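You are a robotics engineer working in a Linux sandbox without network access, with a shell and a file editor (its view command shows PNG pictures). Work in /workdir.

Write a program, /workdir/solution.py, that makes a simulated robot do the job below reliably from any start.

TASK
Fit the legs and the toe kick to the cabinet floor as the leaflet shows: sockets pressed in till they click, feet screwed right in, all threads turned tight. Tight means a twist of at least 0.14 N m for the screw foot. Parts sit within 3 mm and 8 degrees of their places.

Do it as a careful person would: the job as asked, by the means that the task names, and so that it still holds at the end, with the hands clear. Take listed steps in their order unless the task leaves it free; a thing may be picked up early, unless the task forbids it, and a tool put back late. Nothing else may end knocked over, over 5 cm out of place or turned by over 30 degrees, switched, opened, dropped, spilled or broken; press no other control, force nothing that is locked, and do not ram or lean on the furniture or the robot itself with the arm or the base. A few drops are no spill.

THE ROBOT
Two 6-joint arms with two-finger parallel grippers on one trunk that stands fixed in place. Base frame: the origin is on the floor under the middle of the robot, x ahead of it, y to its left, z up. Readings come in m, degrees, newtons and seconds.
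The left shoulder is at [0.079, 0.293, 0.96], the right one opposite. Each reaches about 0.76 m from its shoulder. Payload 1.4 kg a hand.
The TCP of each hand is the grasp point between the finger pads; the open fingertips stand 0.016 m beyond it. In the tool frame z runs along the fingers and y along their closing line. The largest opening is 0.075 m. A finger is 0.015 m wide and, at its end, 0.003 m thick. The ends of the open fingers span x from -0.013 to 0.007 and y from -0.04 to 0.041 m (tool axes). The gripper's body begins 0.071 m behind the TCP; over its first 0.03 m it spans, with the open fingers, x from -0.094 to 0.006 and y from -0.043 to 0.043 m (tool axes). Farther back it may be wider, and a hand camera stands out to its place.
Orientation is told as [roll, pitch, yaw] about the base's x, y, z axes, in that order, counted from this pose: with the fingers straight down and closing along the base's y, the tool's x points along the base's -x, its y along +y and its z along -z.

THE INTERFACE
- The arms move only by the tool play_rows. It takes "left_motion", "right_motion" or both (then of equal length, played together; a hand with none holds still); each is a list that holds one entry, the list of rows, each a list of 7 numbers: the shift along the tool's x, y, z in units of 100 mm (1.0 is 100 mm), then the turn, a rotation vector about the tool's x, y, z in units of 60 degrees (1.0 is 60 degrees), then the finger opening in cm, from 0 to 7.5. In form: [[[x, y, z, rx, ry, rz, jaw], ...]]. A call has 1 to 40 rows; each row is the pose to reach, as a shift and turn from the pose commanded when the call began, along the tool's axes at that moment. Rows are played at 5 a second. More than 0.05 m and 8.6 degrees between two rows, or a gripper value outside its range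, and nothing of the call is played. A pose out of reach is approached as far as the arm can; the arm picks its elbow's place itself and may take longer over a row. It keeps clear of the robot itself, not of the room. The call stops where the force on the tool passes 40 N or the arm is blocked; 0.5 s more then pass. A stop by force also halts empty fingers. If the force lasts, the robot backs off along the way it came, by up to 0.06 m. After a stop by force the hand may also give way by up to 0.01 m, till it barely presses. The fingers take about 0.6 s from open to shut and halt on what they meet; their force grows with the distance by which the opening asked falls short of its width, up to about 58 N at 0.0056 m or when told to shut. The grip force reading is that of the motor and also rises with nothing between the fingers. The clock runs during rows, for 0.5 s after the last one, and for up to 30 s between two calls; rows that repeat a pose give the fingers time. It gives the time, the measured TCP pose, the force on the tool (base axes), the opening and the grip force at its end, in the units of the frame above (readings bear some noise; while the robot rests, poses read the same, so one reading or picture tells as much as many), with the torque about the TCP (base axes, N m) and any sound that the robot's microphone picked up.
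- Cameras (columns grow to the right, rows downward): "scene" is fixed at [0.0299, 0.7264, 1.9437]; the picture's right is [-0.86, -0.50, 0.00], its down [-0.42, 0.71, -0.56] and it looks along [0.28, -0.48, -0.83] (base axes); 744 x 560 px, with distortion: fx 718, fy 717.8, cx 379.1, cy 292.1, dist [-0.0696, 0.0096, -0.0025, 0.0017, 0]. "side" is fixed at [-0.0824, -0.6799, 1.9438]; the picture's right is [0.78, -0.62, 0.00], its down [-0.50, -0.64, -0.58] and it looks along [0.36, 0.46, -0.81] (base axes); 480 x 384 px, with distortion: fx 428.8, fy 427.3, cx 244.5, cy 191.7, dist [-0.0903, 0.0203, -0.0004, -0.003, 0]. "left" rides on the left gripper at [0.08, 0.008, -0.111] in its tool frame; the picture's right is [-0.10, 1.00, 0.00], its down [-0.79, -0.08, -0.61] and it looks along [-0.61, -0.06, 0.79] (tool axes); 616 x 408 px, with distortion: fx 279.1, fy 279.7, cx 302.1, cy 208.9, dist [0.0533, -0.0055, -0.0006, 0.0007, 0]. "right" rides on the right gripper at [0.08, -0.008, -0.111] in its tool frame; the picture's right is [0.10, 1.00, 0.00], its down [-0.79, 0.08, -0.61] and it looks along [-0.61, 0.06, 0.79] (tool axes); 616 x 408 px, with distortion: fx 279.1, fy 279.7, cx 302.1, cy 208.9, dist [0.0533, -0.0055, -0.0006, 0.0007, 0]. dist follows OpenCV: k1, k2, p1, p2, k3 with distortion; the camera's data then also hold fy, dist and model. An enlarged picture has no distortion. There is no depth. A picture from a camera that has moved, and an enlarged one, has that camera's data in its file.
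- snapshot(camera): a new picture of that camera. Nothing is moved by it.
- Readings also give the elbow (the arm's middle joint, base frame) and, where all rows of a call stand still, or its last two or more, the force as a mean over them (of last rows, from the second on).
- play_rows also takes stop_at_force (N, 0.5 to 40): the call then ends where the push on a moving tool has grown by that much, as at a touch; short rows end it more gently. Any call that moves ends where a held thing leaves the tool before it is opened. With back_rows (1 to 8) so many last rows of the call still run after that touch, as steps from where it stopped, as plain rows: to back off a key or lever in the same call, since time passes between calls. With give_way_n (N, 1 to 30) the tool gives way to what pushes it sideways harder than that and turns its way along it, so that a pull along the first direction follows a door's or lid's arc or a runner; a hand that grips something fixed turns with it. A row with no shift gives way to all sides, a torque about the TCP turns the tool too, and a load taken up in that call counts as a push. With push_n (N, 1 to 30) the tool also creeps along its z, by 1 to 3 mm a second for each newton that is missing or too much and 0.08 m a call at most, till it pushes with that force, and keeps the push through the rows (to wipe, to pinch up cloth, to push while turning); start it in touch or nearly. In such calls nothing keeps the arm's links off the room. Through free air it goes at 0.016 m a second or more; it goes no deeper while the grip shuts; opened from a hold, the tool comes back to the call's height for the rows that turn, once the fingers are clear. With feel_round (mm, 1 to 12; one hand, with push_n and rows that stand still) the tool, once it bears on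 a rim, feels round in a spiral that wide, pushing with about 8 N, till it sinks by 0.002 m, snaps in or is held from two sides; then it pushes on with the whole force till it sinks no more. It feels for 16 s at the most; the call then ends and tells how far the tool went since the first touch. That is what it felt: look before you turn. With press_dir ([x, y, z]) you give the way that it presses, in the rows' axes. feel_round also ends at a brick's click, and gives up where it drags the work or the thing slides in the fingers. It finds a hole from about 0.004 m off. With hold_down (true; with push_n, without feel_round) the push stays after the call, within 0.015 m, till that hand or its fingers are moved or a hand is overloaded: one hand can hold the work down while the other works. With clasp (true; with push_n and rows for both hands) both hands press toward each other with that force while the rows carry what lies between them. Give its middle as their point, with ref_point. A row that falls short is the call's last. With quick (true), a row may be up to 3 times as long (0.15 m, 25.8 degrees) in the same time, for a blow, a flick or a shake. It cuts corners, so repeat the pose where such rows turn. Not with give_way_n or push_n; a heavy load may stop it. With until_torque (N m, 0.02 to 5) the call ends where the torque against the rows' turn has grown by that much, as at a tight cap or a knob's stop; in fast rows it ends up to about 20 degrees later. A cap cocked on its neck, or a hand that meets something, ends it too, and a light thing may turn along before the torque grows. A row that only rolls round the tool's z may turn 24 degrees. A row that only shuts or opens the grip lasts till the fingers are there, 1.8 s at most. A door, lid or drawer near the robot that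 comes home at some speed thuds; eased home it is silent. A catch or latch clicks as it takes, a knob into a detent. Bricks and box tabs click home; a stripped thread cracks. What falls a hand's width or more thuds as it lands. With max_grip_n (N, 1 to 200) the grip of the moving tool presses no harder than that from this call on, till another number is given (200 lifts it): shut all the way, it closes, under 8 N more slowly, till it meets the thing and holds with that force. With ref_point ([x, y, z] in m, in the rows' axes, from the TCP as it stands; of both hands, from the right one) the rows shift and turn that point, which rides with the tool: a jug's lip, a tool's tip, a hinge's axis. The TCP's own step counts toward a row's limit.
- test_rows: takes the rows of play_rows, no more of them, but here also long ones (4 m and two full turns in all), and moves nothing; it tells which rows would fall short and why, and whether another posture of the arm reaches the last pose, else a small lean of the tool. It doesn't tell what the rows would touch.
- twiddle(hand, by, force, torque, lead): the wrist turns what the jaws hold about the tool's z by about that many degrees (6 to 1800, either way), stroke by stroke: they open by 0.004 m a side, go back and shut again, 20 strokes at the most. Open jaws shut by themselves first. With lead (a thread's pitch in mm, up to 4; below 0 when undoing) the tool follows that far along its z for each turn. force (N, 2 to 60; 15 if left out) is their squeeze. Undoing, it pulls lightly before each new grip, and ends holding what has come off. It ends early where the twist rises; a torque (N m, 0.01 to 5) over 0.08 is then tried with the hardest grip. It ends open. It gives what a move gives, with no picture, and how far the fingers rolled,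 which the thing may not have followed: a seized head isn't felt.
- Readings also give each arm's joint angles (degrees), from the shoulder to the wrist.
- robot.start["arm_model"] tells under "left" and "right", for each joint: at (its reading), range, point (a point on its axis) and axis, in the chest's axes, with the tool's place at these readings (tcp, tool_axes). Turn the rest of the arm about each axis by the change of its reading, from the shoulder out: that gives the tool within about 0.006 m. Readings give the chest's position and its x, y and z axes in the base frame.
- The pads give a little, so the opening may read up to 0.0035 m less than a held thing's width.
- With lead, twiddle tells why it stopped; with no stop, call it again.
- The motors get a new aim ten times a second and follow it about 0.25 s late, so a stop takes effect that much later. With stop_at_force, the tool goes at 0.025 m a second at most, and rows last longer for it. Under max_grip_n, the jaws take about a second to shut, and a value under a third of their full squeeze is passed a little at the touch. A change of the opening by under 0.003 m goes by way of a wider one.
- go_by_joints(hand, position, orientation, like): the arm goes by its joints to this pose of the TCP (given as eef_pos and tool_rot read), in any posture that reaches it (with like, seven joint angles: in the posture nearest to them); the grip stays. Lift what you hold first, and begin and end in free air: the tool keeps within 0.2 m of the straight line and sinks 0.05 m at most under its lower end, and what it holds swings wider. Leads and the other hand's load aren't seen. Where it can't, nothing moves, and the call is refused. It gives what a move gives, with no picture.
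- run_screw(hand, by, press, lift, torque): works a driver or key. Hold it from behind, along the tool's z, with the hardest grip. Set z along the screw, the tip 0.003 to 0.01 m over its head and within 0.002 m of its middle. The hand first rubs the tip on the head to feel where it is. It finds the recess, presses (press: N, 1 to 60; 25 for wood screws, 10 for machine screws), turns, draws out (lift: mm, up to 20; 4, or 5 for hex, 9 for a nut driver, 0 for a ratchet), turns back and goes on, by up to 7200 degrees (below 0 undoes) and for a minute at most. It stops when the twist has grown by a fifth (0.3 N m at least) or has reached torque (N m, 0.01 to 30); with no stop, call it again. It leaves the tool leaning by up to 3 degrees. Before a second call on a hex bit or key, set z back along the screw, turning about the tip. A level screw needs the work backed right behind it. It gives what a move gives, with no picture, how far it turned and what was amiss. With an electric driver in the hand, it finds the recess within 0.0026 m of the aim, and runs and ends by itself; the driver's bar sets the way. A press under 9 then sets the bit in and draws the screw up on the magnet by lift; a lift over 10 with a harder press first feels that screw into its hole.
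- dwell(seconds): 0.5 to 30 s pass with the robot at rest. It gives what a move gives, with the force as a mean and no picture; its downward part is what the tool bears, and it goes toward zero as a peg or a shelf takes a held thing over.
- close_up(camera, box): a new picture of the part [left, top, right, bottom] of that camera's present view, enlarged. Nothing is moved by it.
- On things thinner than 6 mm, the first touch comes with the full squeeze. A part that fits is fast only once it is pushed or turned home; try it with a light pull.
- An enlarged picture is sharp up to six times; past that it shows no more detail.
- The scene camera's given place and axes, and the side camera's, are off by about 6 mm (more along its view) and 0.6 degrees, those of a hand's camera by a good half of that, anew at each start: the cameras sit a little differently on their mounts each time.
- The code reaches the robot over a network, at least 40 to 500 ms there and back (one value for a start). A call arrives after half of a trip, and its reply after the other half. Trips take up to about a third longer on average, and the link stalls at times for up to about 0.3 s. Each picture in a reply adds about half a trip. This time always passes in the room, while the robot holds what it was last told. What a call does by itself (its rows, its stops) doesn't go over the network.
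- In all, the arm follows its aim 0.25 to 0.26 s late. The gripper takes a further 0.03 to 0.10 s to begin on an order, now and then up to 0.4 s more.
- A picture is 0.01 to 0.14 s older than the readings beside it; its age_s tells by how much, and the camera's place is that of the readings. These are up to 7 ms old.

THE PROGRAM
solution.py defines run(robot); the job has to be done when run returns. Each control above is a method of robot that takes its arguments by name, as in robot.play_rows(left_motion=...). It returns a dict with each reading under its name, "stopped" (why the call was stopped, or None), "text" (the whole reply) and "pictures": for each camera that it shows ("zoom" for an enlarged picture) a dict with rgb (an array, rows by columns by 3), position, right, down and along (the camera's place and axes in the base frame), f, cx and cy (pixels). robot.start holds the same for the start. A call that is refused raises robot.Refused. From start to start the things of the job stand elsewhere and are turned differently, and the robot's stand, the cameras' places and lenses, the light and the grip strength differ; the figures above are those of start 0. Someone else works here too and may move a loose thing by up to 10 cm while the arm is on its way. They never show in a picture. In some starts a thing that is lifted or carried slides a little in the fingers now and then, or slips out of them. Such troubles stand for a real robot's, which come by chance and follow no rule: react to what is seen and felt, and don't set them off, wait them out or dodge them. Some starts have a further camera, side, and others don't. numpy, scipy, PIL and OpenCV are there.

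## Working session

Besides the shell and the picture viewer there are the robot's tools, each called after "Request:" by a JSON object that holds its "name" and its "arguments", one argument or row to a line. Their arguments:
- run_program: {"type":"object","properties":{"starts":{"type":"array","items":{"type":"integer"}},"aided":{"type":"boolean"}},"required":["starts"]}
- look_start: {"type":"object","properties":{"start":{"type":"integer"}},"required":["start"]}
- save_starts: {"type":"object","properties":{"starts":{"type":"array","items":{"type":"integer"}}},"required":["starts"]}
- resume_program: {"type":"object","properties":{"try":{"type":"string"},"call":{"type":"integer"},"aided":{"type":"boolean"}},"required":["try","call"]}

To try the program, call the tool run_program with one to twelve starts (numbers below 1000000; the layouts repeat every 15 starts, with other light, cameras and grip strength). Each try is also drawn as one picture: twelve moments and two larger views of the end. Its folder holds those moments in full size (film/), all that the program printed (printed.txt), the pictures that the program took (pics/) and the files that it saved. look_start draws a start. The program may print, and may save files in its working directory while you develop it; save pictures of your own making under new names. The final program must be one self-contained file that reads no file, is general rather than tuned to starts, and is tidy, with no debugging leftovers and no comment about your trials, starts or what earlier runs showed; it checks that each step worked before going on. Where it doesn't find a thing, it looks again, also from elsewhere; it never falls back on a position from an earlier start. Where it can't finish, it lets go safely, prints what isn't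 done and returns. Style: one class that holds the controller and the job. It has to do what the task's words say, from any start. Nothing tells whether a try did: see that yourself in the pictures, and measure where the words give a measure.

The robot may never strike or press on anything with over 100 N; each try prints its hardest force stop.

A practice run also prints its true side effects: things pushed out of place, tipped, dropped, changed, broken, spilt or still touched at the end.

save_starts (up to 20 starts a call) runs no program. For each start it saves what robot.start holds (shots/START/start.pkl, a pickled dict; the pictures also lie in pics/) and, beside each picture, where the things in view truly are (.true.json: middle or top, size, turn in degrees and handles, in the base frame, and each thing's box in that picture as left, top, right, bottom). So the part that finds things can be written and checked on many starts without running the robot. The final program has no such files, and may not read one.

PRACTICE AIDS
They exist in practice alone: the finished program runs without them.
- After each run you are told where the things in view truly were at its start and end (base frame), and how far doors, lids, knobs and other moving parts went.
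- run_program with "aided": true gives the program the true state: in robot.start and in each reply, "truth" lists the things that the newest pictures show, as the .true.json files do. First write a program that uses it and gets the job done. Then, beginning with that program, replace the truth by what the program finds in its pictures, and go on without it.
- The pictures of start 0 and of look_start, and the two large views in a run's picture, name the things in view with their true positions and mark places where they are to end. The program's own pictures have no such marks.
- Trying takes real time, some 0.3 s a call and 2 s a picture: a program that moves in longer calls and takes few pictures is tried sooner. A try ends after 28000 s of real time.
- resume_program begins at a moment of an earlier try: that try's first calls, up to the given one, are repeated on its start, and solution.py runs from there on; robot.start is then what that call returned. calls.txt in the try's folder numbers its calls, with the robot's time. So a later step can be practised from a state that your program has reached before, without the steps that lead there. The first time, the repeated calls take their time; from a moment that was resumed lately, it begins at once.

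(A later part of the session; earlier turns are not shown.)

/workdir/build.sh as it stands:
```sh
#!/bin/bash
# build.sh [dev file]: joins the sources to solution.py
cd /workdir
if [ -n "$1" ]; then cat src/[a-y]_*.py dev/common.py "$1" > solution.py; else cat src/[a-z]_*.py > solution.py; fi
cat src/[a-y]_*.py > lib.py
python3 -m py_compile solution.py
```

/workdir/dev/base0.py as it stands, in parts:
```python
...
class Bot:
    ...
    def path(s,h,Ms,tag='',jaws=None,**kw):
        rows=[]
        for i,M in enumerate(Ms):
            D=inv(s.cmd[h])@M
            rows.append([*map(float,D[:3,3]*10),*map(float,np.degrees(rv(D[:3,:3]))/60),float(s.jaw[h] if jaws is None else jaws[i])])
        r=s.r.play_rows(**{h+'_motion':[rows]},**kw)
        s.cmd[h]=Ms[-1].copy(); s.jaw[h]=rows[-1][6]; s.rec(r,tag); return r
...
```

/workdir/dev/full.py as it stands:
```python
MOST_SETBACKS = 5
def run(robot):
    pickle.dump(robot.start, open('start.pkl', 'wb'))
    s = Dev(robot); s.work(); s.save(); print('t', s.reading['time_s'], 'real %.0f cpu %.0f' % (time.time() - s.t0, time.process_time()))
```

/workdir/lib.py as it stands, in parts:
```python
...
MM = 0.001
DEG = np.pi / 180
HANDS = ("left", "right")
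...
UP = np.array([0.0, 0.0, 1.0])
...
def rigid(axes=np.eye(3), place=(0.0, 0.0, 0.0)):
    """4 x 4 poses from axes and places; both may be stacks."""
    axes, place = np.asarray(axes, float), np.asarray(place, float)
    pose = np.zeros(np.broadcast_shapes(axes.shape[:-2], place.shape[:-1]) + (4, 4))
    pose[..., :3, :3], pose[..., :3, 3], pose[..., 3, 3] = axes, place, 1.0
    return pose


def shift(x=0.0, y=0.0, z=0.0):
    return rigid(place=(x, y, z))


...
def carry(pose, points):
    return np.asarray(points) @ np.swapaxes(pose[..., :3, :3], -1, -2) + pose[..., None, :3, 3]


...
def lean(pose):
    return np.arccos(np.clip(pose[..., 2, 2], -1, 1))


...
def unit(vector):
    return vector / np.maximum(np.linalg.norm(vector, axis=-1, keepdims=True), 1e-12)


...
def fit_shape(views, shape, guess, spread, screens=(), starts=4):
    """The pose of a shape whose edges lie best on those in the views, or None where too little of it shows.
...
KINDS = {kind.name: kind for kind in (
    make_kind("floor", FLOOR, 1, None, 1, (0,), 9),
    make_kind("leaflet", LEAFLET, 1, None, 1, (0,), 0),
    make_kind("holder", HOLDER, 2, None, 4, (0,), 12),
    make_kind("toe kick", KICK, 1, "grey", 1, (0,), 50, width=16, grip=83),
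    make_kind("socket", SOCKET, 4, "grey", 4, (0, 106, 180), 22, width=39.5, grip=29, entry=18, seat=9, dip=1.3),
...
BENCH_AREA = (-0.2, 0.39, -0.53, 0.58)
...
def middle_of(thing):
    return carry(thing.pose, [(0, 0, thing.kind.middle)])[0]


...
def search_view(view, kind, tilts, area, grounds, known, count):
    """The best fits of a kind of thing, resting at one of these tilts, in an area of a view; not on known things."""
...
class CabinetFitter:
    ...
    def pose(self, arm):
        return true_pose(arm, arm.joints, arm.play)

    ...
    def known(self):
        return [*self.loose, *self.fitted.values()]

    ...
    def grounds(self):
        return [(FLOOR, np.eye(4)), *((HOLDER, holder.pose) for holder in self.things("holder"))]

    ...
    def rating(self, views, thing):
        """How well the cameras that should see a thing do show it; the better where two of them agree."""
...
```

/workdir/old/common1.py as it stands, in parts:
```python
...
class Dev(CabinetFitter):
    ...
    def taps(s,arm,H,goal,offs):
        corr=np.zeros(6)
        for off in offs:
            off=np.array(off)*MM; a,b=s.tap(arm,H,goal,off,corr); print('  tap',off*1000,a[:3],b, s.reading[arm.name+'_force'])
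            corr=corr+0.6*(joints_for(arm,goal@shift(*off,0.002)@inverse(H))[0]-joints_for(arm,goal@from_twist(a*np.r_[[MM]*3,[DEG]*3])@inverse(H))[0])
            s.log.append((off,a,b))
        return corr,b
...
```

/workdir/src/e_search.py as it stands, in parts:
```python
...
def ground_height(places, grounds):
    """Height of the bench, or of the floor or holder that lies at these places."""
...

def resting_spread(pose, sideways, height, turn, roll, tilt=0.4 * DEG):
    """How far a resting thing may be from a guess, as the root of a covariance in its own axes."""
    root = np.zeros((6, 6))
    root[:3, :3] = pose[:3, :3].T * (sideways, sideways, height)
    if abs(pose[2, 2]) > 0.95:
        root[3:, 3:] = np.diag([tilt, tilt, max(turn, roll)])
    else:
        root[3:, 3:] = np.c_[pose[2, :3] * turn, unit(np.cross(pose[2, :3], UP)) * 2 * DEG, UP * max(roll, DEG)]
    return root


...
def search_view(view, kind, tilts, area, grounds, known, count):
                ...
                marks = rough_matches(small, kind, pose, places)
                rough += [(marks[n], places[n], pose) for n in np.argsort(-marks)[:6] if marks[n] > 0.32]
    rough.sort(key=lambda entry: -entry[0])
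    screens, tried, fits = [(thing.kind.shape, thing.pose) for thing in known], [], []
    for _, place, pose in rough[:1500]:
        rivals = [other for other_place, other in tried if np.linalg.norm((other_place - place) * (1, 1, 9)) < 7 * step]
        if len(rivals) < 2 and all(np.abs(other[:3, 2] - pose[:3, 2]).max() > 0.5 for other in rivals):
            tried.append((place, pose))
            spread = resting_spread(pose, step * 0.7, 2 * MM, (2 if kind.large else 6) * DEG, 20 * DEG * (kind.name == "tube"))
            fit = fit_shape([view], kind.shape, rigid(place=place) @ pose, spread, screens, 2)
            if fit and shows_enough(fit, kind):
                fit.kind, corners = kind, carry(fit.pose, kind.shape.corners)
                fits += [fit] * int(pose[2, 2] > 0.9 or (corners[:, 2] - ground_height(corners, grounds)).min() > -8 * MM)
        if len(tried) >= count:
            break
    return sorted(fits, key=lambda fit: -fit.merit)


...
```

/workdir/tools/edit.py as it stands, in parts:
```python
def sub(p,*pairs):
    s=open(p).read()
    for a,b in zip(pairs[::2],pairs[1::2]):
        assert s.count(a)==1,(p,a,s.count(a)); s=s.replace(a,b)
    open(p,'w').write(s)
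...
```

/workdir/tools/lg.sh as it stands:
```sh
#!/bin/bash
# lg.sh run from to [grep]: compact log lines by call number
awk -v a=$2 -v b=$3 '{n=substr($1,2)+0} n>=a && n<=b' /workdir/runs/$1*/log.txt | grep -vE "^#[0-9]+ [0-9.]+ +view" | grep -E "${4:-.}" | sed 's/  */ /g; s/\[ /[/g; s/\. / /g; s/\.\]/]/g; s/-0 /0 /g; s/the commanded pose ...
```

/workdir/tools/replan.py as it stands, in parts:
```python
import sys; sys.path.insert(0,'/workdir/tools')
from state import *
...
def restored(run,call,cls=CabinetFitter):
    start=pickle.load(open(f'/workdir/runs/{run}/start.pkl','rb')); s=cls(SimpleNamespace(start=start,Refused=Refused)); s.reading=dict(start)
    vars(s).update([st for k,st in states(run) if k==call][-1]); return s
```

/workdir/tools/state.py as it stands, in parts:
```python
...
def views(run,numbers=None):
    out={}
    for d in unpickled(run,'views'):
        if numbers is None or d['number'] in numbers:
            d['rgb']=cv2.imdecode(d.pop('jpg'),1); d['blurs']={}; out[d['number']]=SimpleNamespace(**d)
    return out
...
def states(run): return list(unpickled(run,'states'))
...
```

```bash
cd /workdir && cat > /tmp/tp.py <<'E'
import re,glob,numpy as np
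g=lambda s,key:np.array(re.search(key+r' \[([^]]*)\]',s).group(1).split(),float)
for fn in sorted(glob.glob('/workdir/runs/0[12][189]_start*/log.txt')):
    L=open(fn).read().splitlines(); taps=[]; kind=None
    for i,l in enumerate(L):
        if ' GRASP ' in l and 'pitch' in l: kind=l.split()[4]; pitch=re.search(r'pitch (\S+)',l).group(1)
        if 'take_aim<deliver' in l and 'fit' in l: taps=[]
        if ' tap tap ' in l: taps.append(g(L[i-1],'load'))
        if 'RESULT feel_in' in l and kind=='foot' and len(taps)>1:
            T=np.array(taps); d=T-T[-1]
            print(fn.split('/')[3][:11].replace('_start',':'),'p',pitch,l.split()[-1][0],'end %.1f'%(T[-1,2]-115.5),' '.join('%.1f@%.1f'%(x[2],np.hypot(*x[:2])) for x in d[:-1]))
E
python3 /tmp/tp.py
```

```text
018:32 p 25 T end -7.0 5.7@3.2 4.7@0.6
018:34 p 35 T end -4.6 3.8@2.5
018:42 p 20 T end -4.7 3.8@1.5
018:42 p 60 F end 1.1 0.5@1.9 0.1@2.5 -0.2@3.0 0.3@3.7 0.1@6.1 -0.2@4.2 0.1@4.7 0.2@4.2 0.0@4.8 0.3@2.7 0.7@0.8
018:42 p 60 F end 1.5 0.2@1.2 -0.3@3.7 -0.3@0.9 -0.3@3.2 -0.3@2.8 -0.4@3.1 0.0@2.5 -0.3@2.5 0.4@1.6 -0.4@3.3 -0.4@1.0
019:45 p 45 T end -2.7 4.1@8.6 4.9@7.5
019:48 p 35 T end -6.3 5.1@3.3 4.8@3.1
019:51 p 40 T end -6.9 5.4@5.2 5.7@2.1 5.3@2.9 4.3@3.0 4.7@2.8 5.1@5.4 4.5@3.7 4.5@4.6 3.9@5.1 4.2@5.0 4.9@4.3
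019:55 p 25 T end -2.4 1.1@0.9
019:55 p 35 F end -1.7 0.0@0.9 -0.2@1.6 0.0@1.8 0.2@2.3 0.1@2.9 0.1@0.5 0.1@1.2 -0.1@3.4 -0.3@3.2 0.1@0.4 -0.5@2.8
019:57 p 35 T end -5.1 4.0@2.3 3.2@1.7
019:57 p 59 F end 1.3 -1.1@9.7 -0.4@4.4 -0.7@6.5 -0.9@1.6 -0.3@5.5 -0.7@4.4 -0.3@7.1 -1.0@4.7 -0.4@4.9 -0.6@5.6 -0.4@4.8
019:57 p 59 F end 0.6 0.6@1.1 0.8@0.9 0.4@2.5 0.4@2.2 0.5@2.3 0.3@2.9 0.8@1.4 0.0@4.4 0.5@2.3 1.0@4.4 0.3@1.5
019:58 p 30 T end -5.2 4.1@1.4
019:58 p 45 T end -4.9 3.4@1.7
021:60 p 20 T end -5.3 4.5@4.0 3.9@3.3
021:60 p 45 F end -3.1 0.5@1.0 0.4@0.3 0.2@1.5 -0.7@3.2 -0.8@1.9 0.2@1.3 -0.1@1.3 0.0@2.0 0.1@1.5 0.6@1.7 -0.8@0.8 -0.3@1.3 0.2@1.8
021:65 p 26 T end -6.3 5.3@4.0
021:68 p 20 T end -5.9 4.9@1.9
021:69 p 35 T end -5.9 4.0@3.6
021:69 p 30 T end -6.2 4.1@4.1
021:71 p 45 F end -3.9 0.6@3.6 -0.4@1.6 -0.5@1.0 0.3@3.1 0.4@2.9 0.2@2.6 0.6@2.0 0.4@1.8 0.2@2.1 0.1@2.6 5.2@2.9 -0.1@2.1 -0.4@1.6
021:71 p 45 F end -4.4 2.1@3.2 0.9@2.8 0.7@1.8 0.6@1.4 0.4@0.4 0.5@1.8 0.9@1.6 1.3@2.1 0.9@2.1 2.5@3.2 4.5@4.6 0.6@3.1 0.3@2.1
021:72 p 20 T end -5.3 4.4@2.3
021:72 p 60 F end 2.4 -0.2@6.5 -0.2@4.0 0.3@3.8 -0.1@3.7 0.2@4.7 -0.3@4.0 -0.2@2.7 -0.5@4.7 -0.5@5.6 0.0@5.9 0.2@7.2 0.4@6.6 -0.1@4.6
021:72 p 60 F end 2.1 0.2@3.8 -0.4@1.2 0.1@0.4 0.3@3.0 0.4@3.5 0.6@0.9 0.5@1.6 0.5@4.0 0.0@3.2 -0.1@6.2 0.0@1.0 -0.1@5.3 0.2@2.7
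021:72 p 10 T end -7.2 4.7@2.2
```

```bash
cd /workdir && for r in 018_start33 018_start35; do n=$(grep -m1 -E "left the tool|left the hand" runs/$r/log.txt | sed -E 's/^#([0-9]+).*/\1/'); W=200 tools/lg.sh $r $((n-4)) $((n+1)) | grep -v SURVEY| sed -E 's/^#([0-9]+) [0-9.]+/\1/'; W=2000 tools/lg.sh $r $n $((n+60)) SURVEY | head -1 | grep -o "('toe kick[^)]*)"; echo; done; grep -c -E "left the tool" runs/0[12][189]_start*/log.txt | grep -v ":0"; grep -h "TROUBLE" runs/019*/log.txt runs/021*/log.txt | sed -E 's/^#[0-9]+ [0-9.]+ //; s/\) \[.*//' | sort | uniq -c | sort -rn
```

```text
957 l move<close_on 5 tcp [-130.2 1.2 105.1] off [0.2 -0.4 2.2 -0.2 0.1 0 ] F [-0.2 0.9 -0.1] T [0.03 -0.03 0 ] gap 55.0 0.1
958 l settle<close_on 1 tcp [-130.3 1.4 104.3] off [0.2 -0.3 1.4 -0.1 0 -0.1] F [0.7 -0.8 0.4] T [0.01 0.06 -0.02] gap 55.0 0.1
959 l set_gap<close_on 1 tcp [-132.6 2 103.2] off [-2.1 0.3 0.3 -0.2 0.6 -0.1] F [0.5 -0.5 1.1] T [0.02 0.09 0.02] gap 15.8 55.5
960 l move<take_kick 6 load [-115.7 -12.2 58.6] off [1.7 -7 4.3 -1.7 -0.2 -0.2] F [-0.1 0.9 -0.5] T [-0.06 0.06 0 ] gap 0.0 43.2
961 l move<hang_kick 4 load [-116.5 -12.5 58.7] off [-0.4 -0.1 -0.2 0.1 0 -0.1] F [-0.8 0.7 0.3] T [0 0.03 0.01] gap 0.0 43.5 !! stopped in row 1 (left hand): the held thing left the tool;  {}
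961 TROUBLE in next_step RuntimeError('the left arm was stopped: stopped in row 1 (left hand): the held thing left the tool; ') ['next_step:2104', 'next_step:2013', 'hang_kick:1933', 'move:113
962 l let_go<work 1 tcp [-129.1 -5.5 145.3] off [-0.3 0 -0.2 0.1 -0.1 0 ] F [0.5 1.1 0.1] T [-0.02 0.01 -0.01] gap 0.0 42.8
('toe kick', -122, 15, 67, 0)

563 fit120 refit<look_closely KICK v[111] moved [0.1 -2.6 -1 0 -0.1 0.2] at [-135.7 -2.8 16.3 0 0.2 0.1] score 0.81 n 115
563 GRASP left toe kick [-136 -3 66] pitch 0 joints [-64 46 69 65 1 28]
564 l move<close_on 2 tcp [-143.8 1.4 135.6] off [-0.3 1.2 -0.2 0.5 0.2 -0.1] F [-3.4 4.8 -0.8] T [0.02 0 0.03] gap 55.0 0.0
565 l move<close_on 5 tcp [-143.1 0.7 103.8] off [0.4 0.4 -0.5 -0.1 -0.1 0 ] F [-1.2 0.2 0.6] T [0.04 -0.01 0.01] gap 55.0 0.1
566 l set_gap<close_on 1 tcp [-143.5 1 102.5] off [0 0.8 -1.8 -0.1 0 -0.1] F [0.7 -1.5 -0.4] T [-0.12 -0.03 -0.09] gap 15.8 58.2
567 l move<take_kick 6 load [-135.7 -4.6 56.9] off [-0.9 -0.1 -0.3 0.1 0.1 -0.1] F [0.4 -1.1 0.4] T [0 -0.01 -0.01] gap 0.0 44.6 !! stopped in row 6 (left hand): the held thing left the tool;  
567 TROUBLE in next_step RuntimeError('the left arm was stopped: stopped in row 6 (left hand): the held thing left the tool; ') ['next_step:2104', 'next_step:2013', 'hang_kick:1929', 'take_kick
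568 l let_go<work 1 tcp [-143.4 -0.5 145.1] off [-0.8 0 -0.1 0.2 0 -0.1] F [0.1 -0.2 0.7] T [0.03 0.01 0.05] gap 0.0 44.0
('toe kick', -139, 5, 67, 1)

runs/018_start33/log.txt:2
runs/018_start35/log.txt:2
runs/021_start60/log.txt:1
runs/021_start73/log.txt:2
      8 TROUBLE in next_step RuntimeError('no clip is to be seen'
      7 TROUBLE in next_step RuntimeError('no tube is to be seen'
      5 TROUBLE in next_step RuntimeError("the foot isn't where it was seen"
      5 TROUBLE in next_step RuntimeError("the clip isn't where it was seen"
      4 TROUBLE in next_step RuntimeError("the leg isn't where it was seen"
      4 TROUBLE in next_step RuntimeError("the fingers didn't close on the socket"
      3 TROUBLE in next_step RuntimeError('there is no clear way for the left arm'
      3 TROUBLE in next_step RuntimeError('no tube can be brought to its place'
      3 TROUBLE in next_step RuntimeError('no foot can be brought to its place'
      2 TROUBLE in next_step RuntimeError('no clip can be brought to its place'
      2 TROUBLE in next_step RuntimeError("the socket isn't where it was seen"
      1 TROUBLE in next_step RuntimeError('the socket has left the hand'
      1 TROUBLE in next_step RuntimeError('the right arm was stopped: stopped in row 6 (right hand): the arm was blocked; the commanded pose is now the measured one'
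      1 TROUBLE in next_step RuntimeError('the right arm was stopped: right hand out of reach, approached as far as the arm can'
      1 TROUBLE in next_step RuntimeError('the left arm was stopped: stopped in row 7 (left hand): the held thing left the tool; the commanded pose is now the measured one'
      1 TROUBLE in next_step RuntimeError('no foot is to be seen'
      1 TROUBLE in next_step RuntimeError("the foot isn't seen on its leg"
      1 TROUBLE in next_step RuntimeError("the foot doesn't come right in and tight"
      1 TROUBLE in next_step RuntimeError("the clip isn't seen in the hand"
      1 TROUBLE in let_go RuntimeError('the right arm was stopped: stopped in row 9 (right hand): the arm was blocked; the commanded pose is now the measured one'
      1 TROUBLE in let_go RuntimeError('the right arm was stopped: stopped in row 6 (right hand): the arm was blocked; the commanded pose is now the measured one'
```

```bash
cd /workdir && grep -E "TROUBLE" runs/019*/log.txt runs/021*/log.txt | grep -E "no clear way|isn't where|isn't seen|out of reach|no foot" | sed -E 's/runs\///; s/\/log.txt//; s/TROUBLE in next_step RuntimeError//; s/\[.next_step[^,]*,[^,]*,//' | cut -c1-190; cat src/c_shapes.py | sed -n 60,199p
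```

```text
019_start45:#120 207.1 ("the socket isn't where it was seen")  'advance:1729', 'fetch:1607', 'look_closely:1593']
019_start54:#394 659.8 ("the clip isn't seen in the hand")  'advance:1731', 'deliver:1776', 'leave_on_leg:1854', 'regard_load:1671']
019_start56:#240 369.9 ("the clip isn't where it was seen")  'advance:1728', 'make_way:1754', 'draw_nearer:2293', 'draw_nearer:1624', 'look_closely:1593']
019_start56:#259 405.1 ("the clip isn't where it was seen")  'advance:1728', 'make_way:1754', 'draw_nearer:2293', 'draw_nearer:1624', 'look_closely:1593']
019_start56:#306 475.8 ("the clip isn't where it was seen")  'advance:1728', 'make_way:1754', 'draw_nearer:2293', 'draw_nearer:1624', 'look_closely:1593']
019_start56:#323 506.6 ('the right arm was stopped: right hand out of reach, approached as far as the arm can')  'advance:1728', 'make_way:1754', 'draw_nearer:2293', 'draw_nearer:1623', 'tra
019_start56:#339 534.9 ("the clip isn't where it was seen")  'advance:1728', 'make_way:1754', 'draw_nearer:2293', 'draw_nearer:1624', 'look_closely:1593']
019_start58:#438 843.0 ("the foot isn't seen on its leg")  'advance:1731', 'deliver:1776', 'leave_on_leg:1864']
019_start58:#524 1022.3 ('there is no clear way for the left arm')  'advance:1729', 'fetch:1605', 'go_over:1598', 'travel:1204']
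019_start58:#539 1052.8 ('there is no clear way for the left arm')  'advance:1729', 'fetch:1613', 'go_over:1598', 'travel:1204']
019_start58:#622 1218.7 ('there is no clear way for the left arm')  'advance:1729', 'fetch:1605', 'go_over:1598', 'travel:1204']
021_start52:#436 799.1 ("the foot isn't where it was seen")  'advance:1750', 'fetch:1626', 'look_closely:1612']
021_start60:#578 878.5 ("the leg isn't where it was seen")  'advance:1752', 'deliver:1795', 'take_aim:1812']
021_start60:#619 974.3 ("the foot isn't where it was seen")  'advance:1750', 'fetch:1626', 'look_closely:1612']
021_start60:#727 1186.1 ("the foot isn't where it was seen")  'advance:1750', 'fetch:1626', 'look_closely:1612']
021_start60:#763 1266.2 ("the foot isn't where it was seen")  'advance:1750', 'fetch:1626', 'look_closely:1612']
021_start64:#500 727.4 ("the foot isn't where it was seen")  'advance:1750', 'fetch:1626', 'look_closely:1612']
021_start67:#270 415.5 ("the leg isn't where it was seen")  'advance:1752', 'deliver:1795', 'take_aim:1812']
021_start67:#306 458.5 ("the leg isn't where it was seen")  'advance:1752', 'deliver:1795', 'take_aim:1812']
021_start67:#344 503.8 ("the leg isn't where it was seen")  'advance:1752', 'deliver:1795', 'take_aim:1812']
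021_start69:#379 629.5 ("the clip isn't where it was seen")  'advance:1750', 'fetch:1626', 'look_closely:1612']
021_start71:#706 1223.1 ('no foot can be brought to its place')  'advance:1749', 'make_way:1784']
021_start71:#734 1293.2 ('no foot can be brought to its place')  'advance:1749', 'make_way:1784']
021_start71:#762 1364.6 ('no foot is to be seen')  'advance:1747']
021_start71:#790 1435.2 ('no foot can be brought to its place')  'advance:1749', 'make_way:1784']
021_start72:#83 157.2 ("the socket isn't where it was seen")  'advance:1750', 'fetch:1626', 'look_closely:1612']
        near = np.nonzero(near & ~covered)[0]
        outside = solid.planes[:, :3] @ eye + solid.planes[:, 3] - margin
        slope = (points[near] - eye) @ solid.planes[:, :3].T
        share = -outside / np.where(np.abs(slope) < 1e-9, 1e-9, slope)
        enter = np.where(slope <= -1e-9, share, 0).max(1, initial=0)
        covered[near] = enter < np.where(slope > -1e-9, share, 1).min(1, initial=1)
    return covered


def visible_edges(view, shape, pose, screens=()):
    """The rows of a shape's edges that a view shows, past the screens: pairs of a shape and its pose."""
    points, eye = shape.edges[:, :3], carry(inverse(pose), [view.pose[:3, 3]])[0]
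    towards = unit(eye - points)
    first, second = (np.sum(towards * shape.edges[:, n:n + 3], 1) > 0 for n in (6, 9))
    rows = np.nonzero(np.where(shape.edges[:, 12] > 0, first | second, first != second))[0]
    rows = rows[in_picture(view, project(view, carry(pose, points[rows])), 4)]
    rows = rows[~hidden(points[rows] + towards[rows] * 0.4 * MM, eye, shape.solids)]
    for screen, screen_pose in (*view.screens, *screens):
        lifted = carry(pose, points[rows] + towards[rows] * 1.5 * MM)
        rows = rows[~hidden(lifted, view.pose[:3, 3], screen.solids, screen_pose, 0.7 * MM)]
    return rows


def smoothed(view, level_number):
    """The picture at a contrast that shows dark things too, blurred by 2 ** level_number * 0.7 pixels."""
    if level_number not in view.blurs:
        toned = (view.rgb / np.float32(np.percentile(view.rgb[::4, ::4], 80) + 10) + np.float32(0.04)) ** np.float32(0.6)
        view.blurs[level_number] = cv2.GaussianBlur(toned.astype(np.float32), (0, 0), 0.7 * 2 ** level_number)
    return view.blurs[level_number]


def edge_profiles(view, shape, pose, reach, screens=(), steps=12):
    """How much of an edge the picture shows across each visible edge point, within reach (metres) either way.

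    Gives the profiles, the shift across each edge per twist of the shape, the profiles' step in metres, and each
    point's share: points that fall together in the picture count as one.
    """
    rows = visible_edges(view, shape, pose, screens)
    points, tangents = shape.edges[rows, :3], shape.edges[rows, 3:6]
    pixels = project(view, carry(pose, points))
    slopes = np.stack([project(view, carry(pose, points + 1e-5 * axis)) - pixels for axis in np.eye(3)], -1) / 1e-5
    along = (slopes @ tangents[..., None])[..., 0]
    scale = view.focal[0] / np.linalg.norm(carry(pose, [shape.corners.mean(0)])[0] - view.pose[:3, 3])
    keep = np.linalg.norm(along, axis=1) > 0.25 * scale
    if not keep.any():
        return None
    points, pixels, slopes, along = points[keep], pixels[keep], slopes[keep], unit(along[keep])
    across = along[:, ::-1] * [1, -1]
    step = max(reach * scale / steps, 0.5)
    image = smoothed(view, int(np.clip(np.log2(step * 1.3), 0, 4)))
    line = pixels[:, None] + np.arange(-steps - 1, steps + 2)[:, None] * step * across[:, None]
    wide = np.clip(scale * 0.7 * MM, 1, 5) * along[:, None]
    colours = [sample(image, line + n * wide) for n in (-1, 0, 1)]
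    change = sum(colours) / 3
    change = np.linalg.norm(change[:, 2:] - change[:, :-2], axis=2) / min(step, 1.0)
    crossing = np.linalg.norm(colours[2] - colours[0], axis=2)[:, 1:-1] / max(1.0, np.linalg.norm(wide[0]) / step / 2)
    moves = (across[:, None] @ slopes)[:, 0] / scale
    shares = 1 / np.maximum(1 - cdist(pixels, pixels, "sqeuclidean") / (2.5 * MM * scale) ** 2, 0).sum(1)
    return SimpleNamespace(shares=shares, change=change, clean=change / (change + 0.7 * crossing + 0.05),
                           moves=np.c_[moves, np.cross(points, moves)], step=step / scale, pixel=1 / scale)


def edge_peaks(profile, count=3):
    """Offsets (metres) and weights of the clearest edges in each profile."""
    change = profile.change
    left, middle, right = change[:, :-2], change[:, 1:-1], change[:, 2:]
    weights = np.where((middle > left) & (middle >= right), profile.clean[:, 1:-1] ** 2, 0)
    weights *= (middle / ndimage.maximum_filter1d(change + 1e-6, 7, axis=1)[:, 1:-1]) ** 2
    offsets = np.arange(middle.shape[1]) - middle.shape[1] // 2 + (left - right) / np.minimum(2 * (left - 2 * middle + right), -1e-9)
    best = np.argsort(-weights, axis=1)[:, :count]
    weights = np.take_along_axis(weights, best, 1)
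    return np.where(weights > 0, np.take_along_axis(offsets, best, 1), 0) * profile.step, weights


def edge_evidence(views, shape, pose, reach, screens):
    """The edge profiles of several views as one, with their peaks; None where too little of the shape shows."""
    profiles = [profile for profile in (edge_profiles(view, shape, pose, reach, screens) for view in views) if profile]
    if sum(len(profile.shares) for profile in profiles) < 8:
        return None
    offsets, weights = (np.vstack(column) for column in zip(*map(edge_peaks, profiles)))
    steps, pixels, shares = (np.concatenate([getattr(profile, name) * np.ones(len(profile.shares)) for profile in profiles])
                             for name in ("step", "pixel", "shares"))
    return SimpleNamespace(moves=np.vstack([profile.moves for profile in profiles]), offsets=offsets, weights=weights,
                           steps=steps, pixels=pixels, shares=shares, clean=np.vstack([profile.clean for profile in profiles]))


def likely_states(evidence, root, count):
    """The best few of many random states (twists in units of their spread), by the edges that they would lie on."""
    tries = np.vstack([np.zeros(6), np.random.default_rng(0).uniform(-2.3, 2.3, (1500, 6))])
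    tries *= np.where(np.linalg.norm(evidence.moves @ root, axis=0) > 0.3 * np.linalg.norm(evidence.steps), 1, 0)
    tries[::2] *= 0.5
    marks = np.pad(ndimage.gaussian_filter1d(evidence.clean ** 2, 0.8, axis=1), ((0, 0), (1, 1)))
    shifts = tries @ (evidence.moves @ root).T / evidence.steps
    places = np.clip(np.rint(shifts).astype(int) + marks.shape[1] // 2, 0, marks.shape[1] - 1)
    merit, best = np.average(marks[np.arange(len(marks)), places], 1, evidence.shares) - 0.002 * (tries ** 2).sum(1), []
    for _ in range(count):
        best.append(merit.argmax())
        merit[((shifts - shifts[best[-1]]) ** 2).mean(1) < 4] = -np.inf
    return tries[list(dict.fromkeys(best))]


def refine_shape(views, shape, guess, root, state, reach, screens):
    """Draws a shape's edges onto the nearest ones in the views, with a shrinking reach."""
    for last in (False, False, True):
        evidence = edge_evidence(views, shape, guess @ from_twist(root @ state), 1.5 * MM if last else reach, screens)
        if evidence is None:
            return None
        moves, change = evidence.moves @ root, np.zeros(6)
        for width in (2.5, 2.0, 1.5, 1.2, 1.0):
            sigma = width * np.hypot(evidence.steps, 0.15 * MM)
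            misses = evidence.offsets - (moves @ change)[:, None]
            belief = evidence.weights * np.exp(-0.5 * (misses / sigma[:, None]) ** 2)
            belief *= 1.4 * evidence.shares[:, None] / (belief.sum(1, keepdims=True) + 0.08)
            doubt = np.linalg.inv(moves.T @ (moves * (belief.sum(1) / (3 * sigma) ** 2)[:, None]) + np.eye(6))
            change = change + doubt @ (moves.T @ ((belief * misses).sum(1) / (3 * sigma) ** 2) - state - change)
        state, reach = state + change, max(reach / 2, 2 * MM)
    misses = (evidence.offsets - (moves @ change)[:, None]) / np.hypot(0.7 * evidence.pixels, 0.35 * MM)[:, None]
    score = np.average((np.clip(evidence.weights / 0.3, 0, 1) * np.exp(-0.5 * misses ** 2)).max(1), weights=evidence.shares)
    return SimpleNamespace(pose=guess @ from_twist(root @ state), covariance=root @ doubt @ root.T, score=score,
                           count=evidence.shares.sum(), merit=score - 0.002 * state @ state)


def best_of(fits):
    return max(filter(None, fits), key=lambda fit: fit.merit, default=None)


def fit_shape(views, shape, guess, spread, screens=(), starts=4):
    """The pose of a shape whose edges lie best on those in the views, or None where too little of it shows.

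    spread tells how far the guess may be off: six deviations in its own axes, or the root of a covariance.
    The result's score is the share of the visible edge points that were found.
    """
    root = np.diag(spread) if np.ndim(spread) == 1 else spread
    swings = root[:3] + np.cross(root[3:].T, shape.corners[:, None]).swapaxes(1, 2)
    reach = max(2.4 * np.linalg.norm(swings, axis=2).max(), 2 * MM)
    evidence = edge_evidence(views, shape, guess, reach, screens)
    if evidence is None:
        return None
    return best_of(refine_shape(views, shape, guess, root, state, max(reach / 3, 2 * MM), screens)
                   for state in likely_states(evidence, root, starts))
```

```bash
cd /workdir && W=260 Q='s/xx//' tools/lg.sh 019_start58 432 439 | grep -v SURVEY | sed -E 's/ e \[.*//' ; W=900 tools/lg.sh 019_start58 440 640 'SURVEY|STEP|GRASP|TROUBLE' | cut -c1-560 | head -24; W=200 tools/lg.sh 019_start54 388 395
```

```text
#432 835.7 r tap<feel_in 4 load [80.6 124.1 131.7] off [3.7 0.3 12.1 0.8 -0.6 -0.3] F [6.2 3.6 1.4] T [-0.03 0.11 0.01] gap 52.2 57.0 q [43 53 46 50 -3 3]
#433 837.2 r tap<feel_in 3 load [77.3 121.7 113.3] off [8.2 6.6 20.1 2.5 -2.4 -0.1] F [0.1 -0.7 5.6] T [-0.2 0.1 0.02] gap 52.2 56.7 q [43 53 50 47 -3 3]
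#433 837.2 tap tap [0.8 -1.6 -2.2]
#434 838.8 r bear<push_home 3 load [77.7 121.3 113.3] off [7.7 7.6 21.5 2.6 -2.6 -0.1] F [1 1.8 5.8] T [-0.1 0.05 0 ] gap 52.2 57.4 q [43 53 51 46 -3 3]
#434 838.8 RESULT push_home True
#434 838.8 RESULT feel_in True
#435 839.9 r release<leave_on_leg 1 load [78 121.7 115.1] off [0.1 0.4 1.6 0.1 -0.1 0 ] F [-1.3 -1.1 -0.6] T [-0.03 0.02 0.01] gap 52.2 57.1 q [43 53 51 46 -3 3]
#436 841.3 r set_gap<release 1 tcp [73.5 117.5 153.8] off [1.5 1.8 4 0.4 -0.5 0 ] F [-1.8 -1.1 -0.6] T [-0.04 -0.03 0.01] gap 72.2 0.0 q [43 53 50 46 -3 3]
#437 843.0 r move<release 4 tcp [74.3 118.4 187 ] off [2.3 2.7 7.7 0.9 -1 0.1] F [-1.7 -2.9 -0.1] T [0 0.01 0.01] gap 72.2 0.1 q [43 53 42 53 -3 3]
#438 843.0 fit96 leave_on_leg<deliver FOOT v[106] moved [2.2 -0.1 4.6 0.2 1.1 0 ] at [79.9 121.2 115.6 0.9 0.8 74.9] score 0.18 n 126
#438 843.0 TROUBLE in next_step RuntimeError("the foot isn't seen on its leg") ['next_step:2284', 'next_step:2191', 'advance:1731', 'deliver:1776', 'leave_on_leg:1864']
#439 844.8 l renew_order<survey 0 tcp [-392.7 510.7 248.7] off [1 0.8 -0.6 0 -0.3 0.1] F [0.4 -1.9 -1.3] T [0.02 -0.01 0.02] gap 52.9 0.0 q [110 -12 112 70 0 0]
#451 851.0 SURVEY [('holder', 27, -310, 12, 0), ('holder', -5, 314, 11, 0), ('foot', 252, -324, 28, 1), ('foot', 254, 48, 29, 0), ('toe kick', -134, -2, 67, 0), ('foot', 201, 341, 26, 61)] fitted [('socket', 0), ('socket', 1), ('socket', 2), ('socket', 3), ('tube', 0), ('tube', 1), ('tube', 3), ('tube', 2), ('clip', 2), ('clip', 3), ('foot', 1)] leaflet [305.6 20.8 0 0 0 -1.3]
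#451 851.0 STEP 3 x foot real 1758 cpu 119
#454 876.3 GRASP right foot [260 -324 33] pitch 30 joints [-5 68 48 34 2 14]
#472 904.4 STEP 2 x foot real 1818 cpu 122
#524 1022.3 STEP 2 x foot real 2073 cpu 123
#524 1022.3 TROUBLE in next_step RuntimeError('there is no clear way for the left arm') ['next_step:2284', 'next_step:2191', 'advance:1729', 'fetch:1605', 'go_over:1598', 'travel:1204']
#537 1033.7 SURVEY [('holder', 27, -310, 12, 0), ('holder', -5, 314, 11, 0), ('foot', 254, 48, 29, 0), ('toe kick', -134, -2, 67, 0), ('foot', 201, 341, 26, 61)] fitted [('socket', 0), ('socket', 1), ('socket', 2), ('socket', 3), ('tube', 0), ('tube', 1), ('tube', 3), ('tube', 2), ('clip', 2), ('clip', 3), ('foot', 1), ('foot', 0)] leaflet [305.6 20.8 0 0 0 -1.3]
#537 1033.7 STEP 2 x foot real 2120 cpu 130
#539 1052.8 TROUBLE in next_step RuntimeError('there is no clear way for the left arm') ['next_step:2284', 'next_step:2191', 'advance:1729', 'fetch:1613', 'go_over:1598', 'travel:1204']
#555 1067.4 SURVEY [('holder', 27, -310, 12, 0), ('holder', -5, 314, 11, 0), ('foot', 260, 45, 32, 0), ('toe kick', -134, -2, 67, 0), ('foot', 201, 341, 26, 61)] fitted [('socket', 0), ('socket', 1), ('socket', 2), ('socket', 3), ('tube', 0), ('tube', 1), ('tube', 3), ('tube', 2), ('clip', 2), ('clip', 3), ('foot', 1), ('foot', 0)] leaflet [305.6 20.8 0 0 0 -1.3]
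#555 1067.4 STEP 2 x foot real 2174 cpu 138
#558 1086.9 GRASP left foot [202 347 27] pitch 49 joints [-8 55 79 20 -43 -55]
#572 1111.3 STEP 1 x foot real 2221 cpu 141
#622 1218.7 STEP 1 x foot real 2411 cpu 142
#622 1218.7 TROUBLE in next_step RuntimeError('there is no clear way for the left arm') ['next_step:2284', 'next_step:2191', 'advance:1729', 'fetch:1605', 'go_over:1598', 'travel:1204']
#635 1229.0 SURVEY [('holder', 27, -310, 12, 0), ('holder', -5, 314, 11, 0), ('foot', 260, 45, 32, 0), ('toe kick', -134, -2, 67, 0)] fitted [('socket', 0), ('socket', 1), ('socket', 2), ('socket', 3), ('tube', 0), ('tube', 1), ('tube', 3), ('tube', 2), ('clip', 2), ('clip', 3), ('foot', 1), ('foot', 0), ('foot', 2)] leaflet [305.6 20.8 0 0 0 -1.3]
#635 1229.0 STEP 1 x foot real 2442 cpu 148
#640 1255.5 GRASP left foot [261 44 31] pitch 45 joints [-24 68 53 10 7 9]
#388 653.6 l tap<feel_in 3 load [-77.5 123.5 102.5] off [2.3 -1.8 0.1 -0.3 -0.6 0.1] F [-2.1 2.8 0.3] T [-0.05 -0.01 -0.07] gap 40.3 55.5
#388 653.6 tap tap [-3.2 3.1 -13 ]
#389 654.9 l bear<push_home 3 load [-76.5 123.2 85.4] off [5.5 -4 2.6 -0.8 -1.2 0.2] F [-0.3 -0.1 1.5] T [-0.02 -0.02 0 ] gap 40.3 54.8
#390 656.2 l bear<push_home 3 load [-75.5 122.7 68.3] off [6.7 -4.4 2.5 -1.1 -1.5 0.2] F [-0.7 -0.4 1.4] T [0.02 0.02 -0.02] gap 40.3 54.9
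#391 657.6 l bear<push_home 3 load [-74.9 121.4 51.3] off [7.3 -5.3 2.6 -1.1 -1.5 0.4] F [0.4 -0.6 0.7] T [-0.01 -0.02 0 ] gap 40.3 55.0
#392 658.9 l bear<push_home 3 load [-74.8 121.5 46.3] off [7.3 -4.8 9.8 -1.1 -1.5 0.3] F [-0.6 -0.4 5.8] T [0.08 -0.1 0 ] gap 40.3 54.8
#392 658.9 RESULT push_home True
#392 658.9 RESULT feel_in True
#393 659.8 l leave_on_leg<deliver 1 load [-74.9 120.6 46.8] off [0.3 -0.8 0.7 0.2 -0.2 -0.1] F [3.4 -2.3 1.1] T [0.02 0.07 -0.04] gap 40.3 55.2
#394 659.8 fit78 regard_load<leave_on_leg CLIP v[101]
#394 659.8 fit79 regard_load<leave_on_leg CLIP v[101]
#394 659.8 TROUBLE in next_step RuntimeError("the clip isn't seen in the hand") ['next_step:2284', 'next_step:2191', 'advance:1731', 'deliver:1776', 'leave_on_leg:1854', 'regard_load:1671']
#395 662.9 l move<let_go 10 load [-76.7 121.1 131.9] off [-1.4 0.1 -8.5 0.6 0.7 0 ] F [0 0.1 -1.1] T [-0.03 0.02 -0.01] gap 40.3 55.1
```

```bash
cd /workdir && cp -r src old/src_021 && cat tools/edit.py && cat tools/replan.py && cat > /tmp/ed.py <<'E'
import sys; sys.path.insert(0,'/workdir/tools')
from edit import *
sub('src/e_search.py','''def resting_spread(''','''def come_to_rest(kind, pose, grounds, eye):
    """Where a part that seems from an eye to lie at a pose would lie, if the edge of the floor or a holder is under it."""
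    middle, across = carry(pose, [kind.middle * UP])[0], np.cross(pose[:3, 2], UP)
    if np.linalg.norm(across) < 0.3 or not np.ptp(ground_height(carry(pose, kind.shape.corners), grounds)):
        return pose
    turns = Rotation.from_rotvec(np.outer(np.arange(-24, 25, 3) * DEG, unit(across))).as_matrix() @ pose[:3, :3]
    points = (kind.shape.edges[:, :3] - kind.middle * UP) @ turns.swapaxes(1, 2)
    for _ in range(3):
        heights = (ground_height((middle + points).reshape(-1, 3), grounds).reshape(len(turns), -1) - points[..., 2]).max(1)
        middle = middle + (eye - middle) * (heights.min() - middle[2]) / (eye[2] - middle[2])
    return rigid(turns[heights.argmin()], middle) @ shift(z=-kind.middle)


def resting_spread(''',
'''unit(np.cross(pose[2, :3], UP)) * 2 * DEG''','''unit(np.cross(pose[2, :3], UP)) * 3 * DEG''',
'''            spread = resting_spread(pose, step * 0.7, 2 * MM, (2 if kind.large else 6) * DEG, 20 * DEG * (kind.name == "tube"))
            fit = fit_shape([view], kind.shape, rigid(place=place) @ pose, spread, screens, 2)
''','''            pose = come_to_rest(kind, rigid(place=place) @ pose, grounds, view.pose[:3, 3])
            spread = resting_spread(pose, step * 0.7, 2 * MM, (2 if kind.large else 6) * DEG, 20 * DEG * (kind.name == "tube"))
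            fit = fit_shape([view], kind.shape, pose, spread, screens, 2)
''')
E
python3 /tmp/ed.py && ./build.sh dev/full.py
```

```text
def sub(p,*pairs):
    s=open(p).read()
    for a,b in zip(pairs[::2],pairs[1::2]):
        assert s.count(a)==1,(p,a,s.count(a)); s=s.replace(a,b)
    open(p,'w').write(s)
def between(p,a,b,new):
    s=open(p).read(); i=s.index(a); j=s.index(b,i) if b else len(s); open(p,'w').write(s[:i]+new+s[j:])
import sys; sys.path.insert(0,'/workdir/tools')
from state import *
class Refused(Exception): pass
def restored(run,call,cls=CabinetFitter):
    start=pickle.load(open(f'/workdir/runs/{run}/start.pkl','rb')); s=cls(SimpleNamespace(start=start,Refused=Refused)); s.reading=dict(start)
    vars(s).update([st for k,st in states(run) if k==call][-1]); return s
```

```bash
cd /workdir && export OMP_NUM_THREADS=1 OPENBLAS_NUM_THREADS=1; grep -n "view" runs/021_start73/log.txt | awk '{n=substr($1,index($1,"#")+1)+0} n>=70 && n<=96' | awk '{print $1,$3,$4}' | tr '\n' ';'; cat > /tmp/t.py <<'E'
import sys; sys.path.insert(0,'/workdir/tools')
from replan import *
import time
run='021_start73'; print([k for k,_ in states(run)][:8])
s=restored(run,96); s.loose=[t for t in s.loose if not(t.kind.name=='tube' and lean(t.pose)>1)]
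V=views(run,set(range(33,48)))
fixed=[v for v in V.values() if v.name not in HANDS][2:8]; print([(v.number,v.name) for v in fixed])
for v in fixed+[v for v in V.values() if v.name in HANDS][:4]:
    for fit in search_view(v,KINDS['tube'],(90,180),BENCH_AREA,s.grounds(),s.known(),5)[:3]:
        print(v.number,v.name,(middle_of(fit)*1000).round(),round(lean(fit.pose)/DEG),'%.2f'%fit.score,'rating %.2f'%s.rating(fixed,fit))
E
timeout 500 python3 /tmp/t.py
```

```text
82:#72 view33 scene;83:#73 view34 side;84:#74 view35 scene;85:#75 view36 side;86:#76 view37 scene;87:#77 view38 side;88:#78 view39 scene;89:#79 view40 side;91:#81 view41 left;93:#83 view42 left;95:#85 view43 left;97:#87 view44 left;100:#90 view45 right;102:#92 view46 right;104:#94 view47 right;105:#95 view48 scene;106:#96 view49 side;[41, 54, 68, 96, 118, 138, 158, 180]
[(35, 'scene'), (36, 'side'), (37, 'scene'), (38, 'side'), (39, 'scene'), (40, 'side')]
35 scene [   9. -390.   44.] 90 0.49 rating 0.53
36 side [-181.  129.   18.] 90 0.44 rating 0.35
36 side [-182.   60.   17.] 90 0.42 rating 0.42
36 side [ 44. 197.  33.] 91 0.41 rating 0.50
37 scene [ 27. 204.  40.] 84 0.60 rating 0.74
37 scene [-50. 268.  39.] 91 0.48 rating 0.45
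37 scene [-50. 385.  41.] 91 0.43 rating 0.38
38 side [ 45. 197.  33.] 90 0.45 rating 0.49
38 side [-181.  129.   18.] 89 0.43 rating 0.35
38 side [-129.  217.   30.] 73 0.32 rating 0.35
39 scene [  30. -393.   42.] 90 0.48 rating 0.56
40 side [-182.  -75.   18.] 89 0.44 rating 0.38
40 side [-184.  -76.   16.] 91 0.41 rating 0.35
40 side [ -31. -478.   15.] 92 0.35 rating 0.40
41 left [ 279. -380.   21.] 88 0.31 rating 0.28
42 left [144.  78.  17.] 91 0.49 rating 0.32
43 left [ 25. 207.  37.] 97 0.81 rating 0.95
43 left [154.  56.  19.] 89 0.56 rating 0.40
43 left [152.  30.  13.] 92 0.47 rating 0.35
44 left [ -41. -437.   16.] 91 0.71 rating 0.48
44 left [ -58. -437.   17.] 89 0.57 rating 0.45
44 left [  22. -393.   42.] 91 0.47 rating 0.53
```

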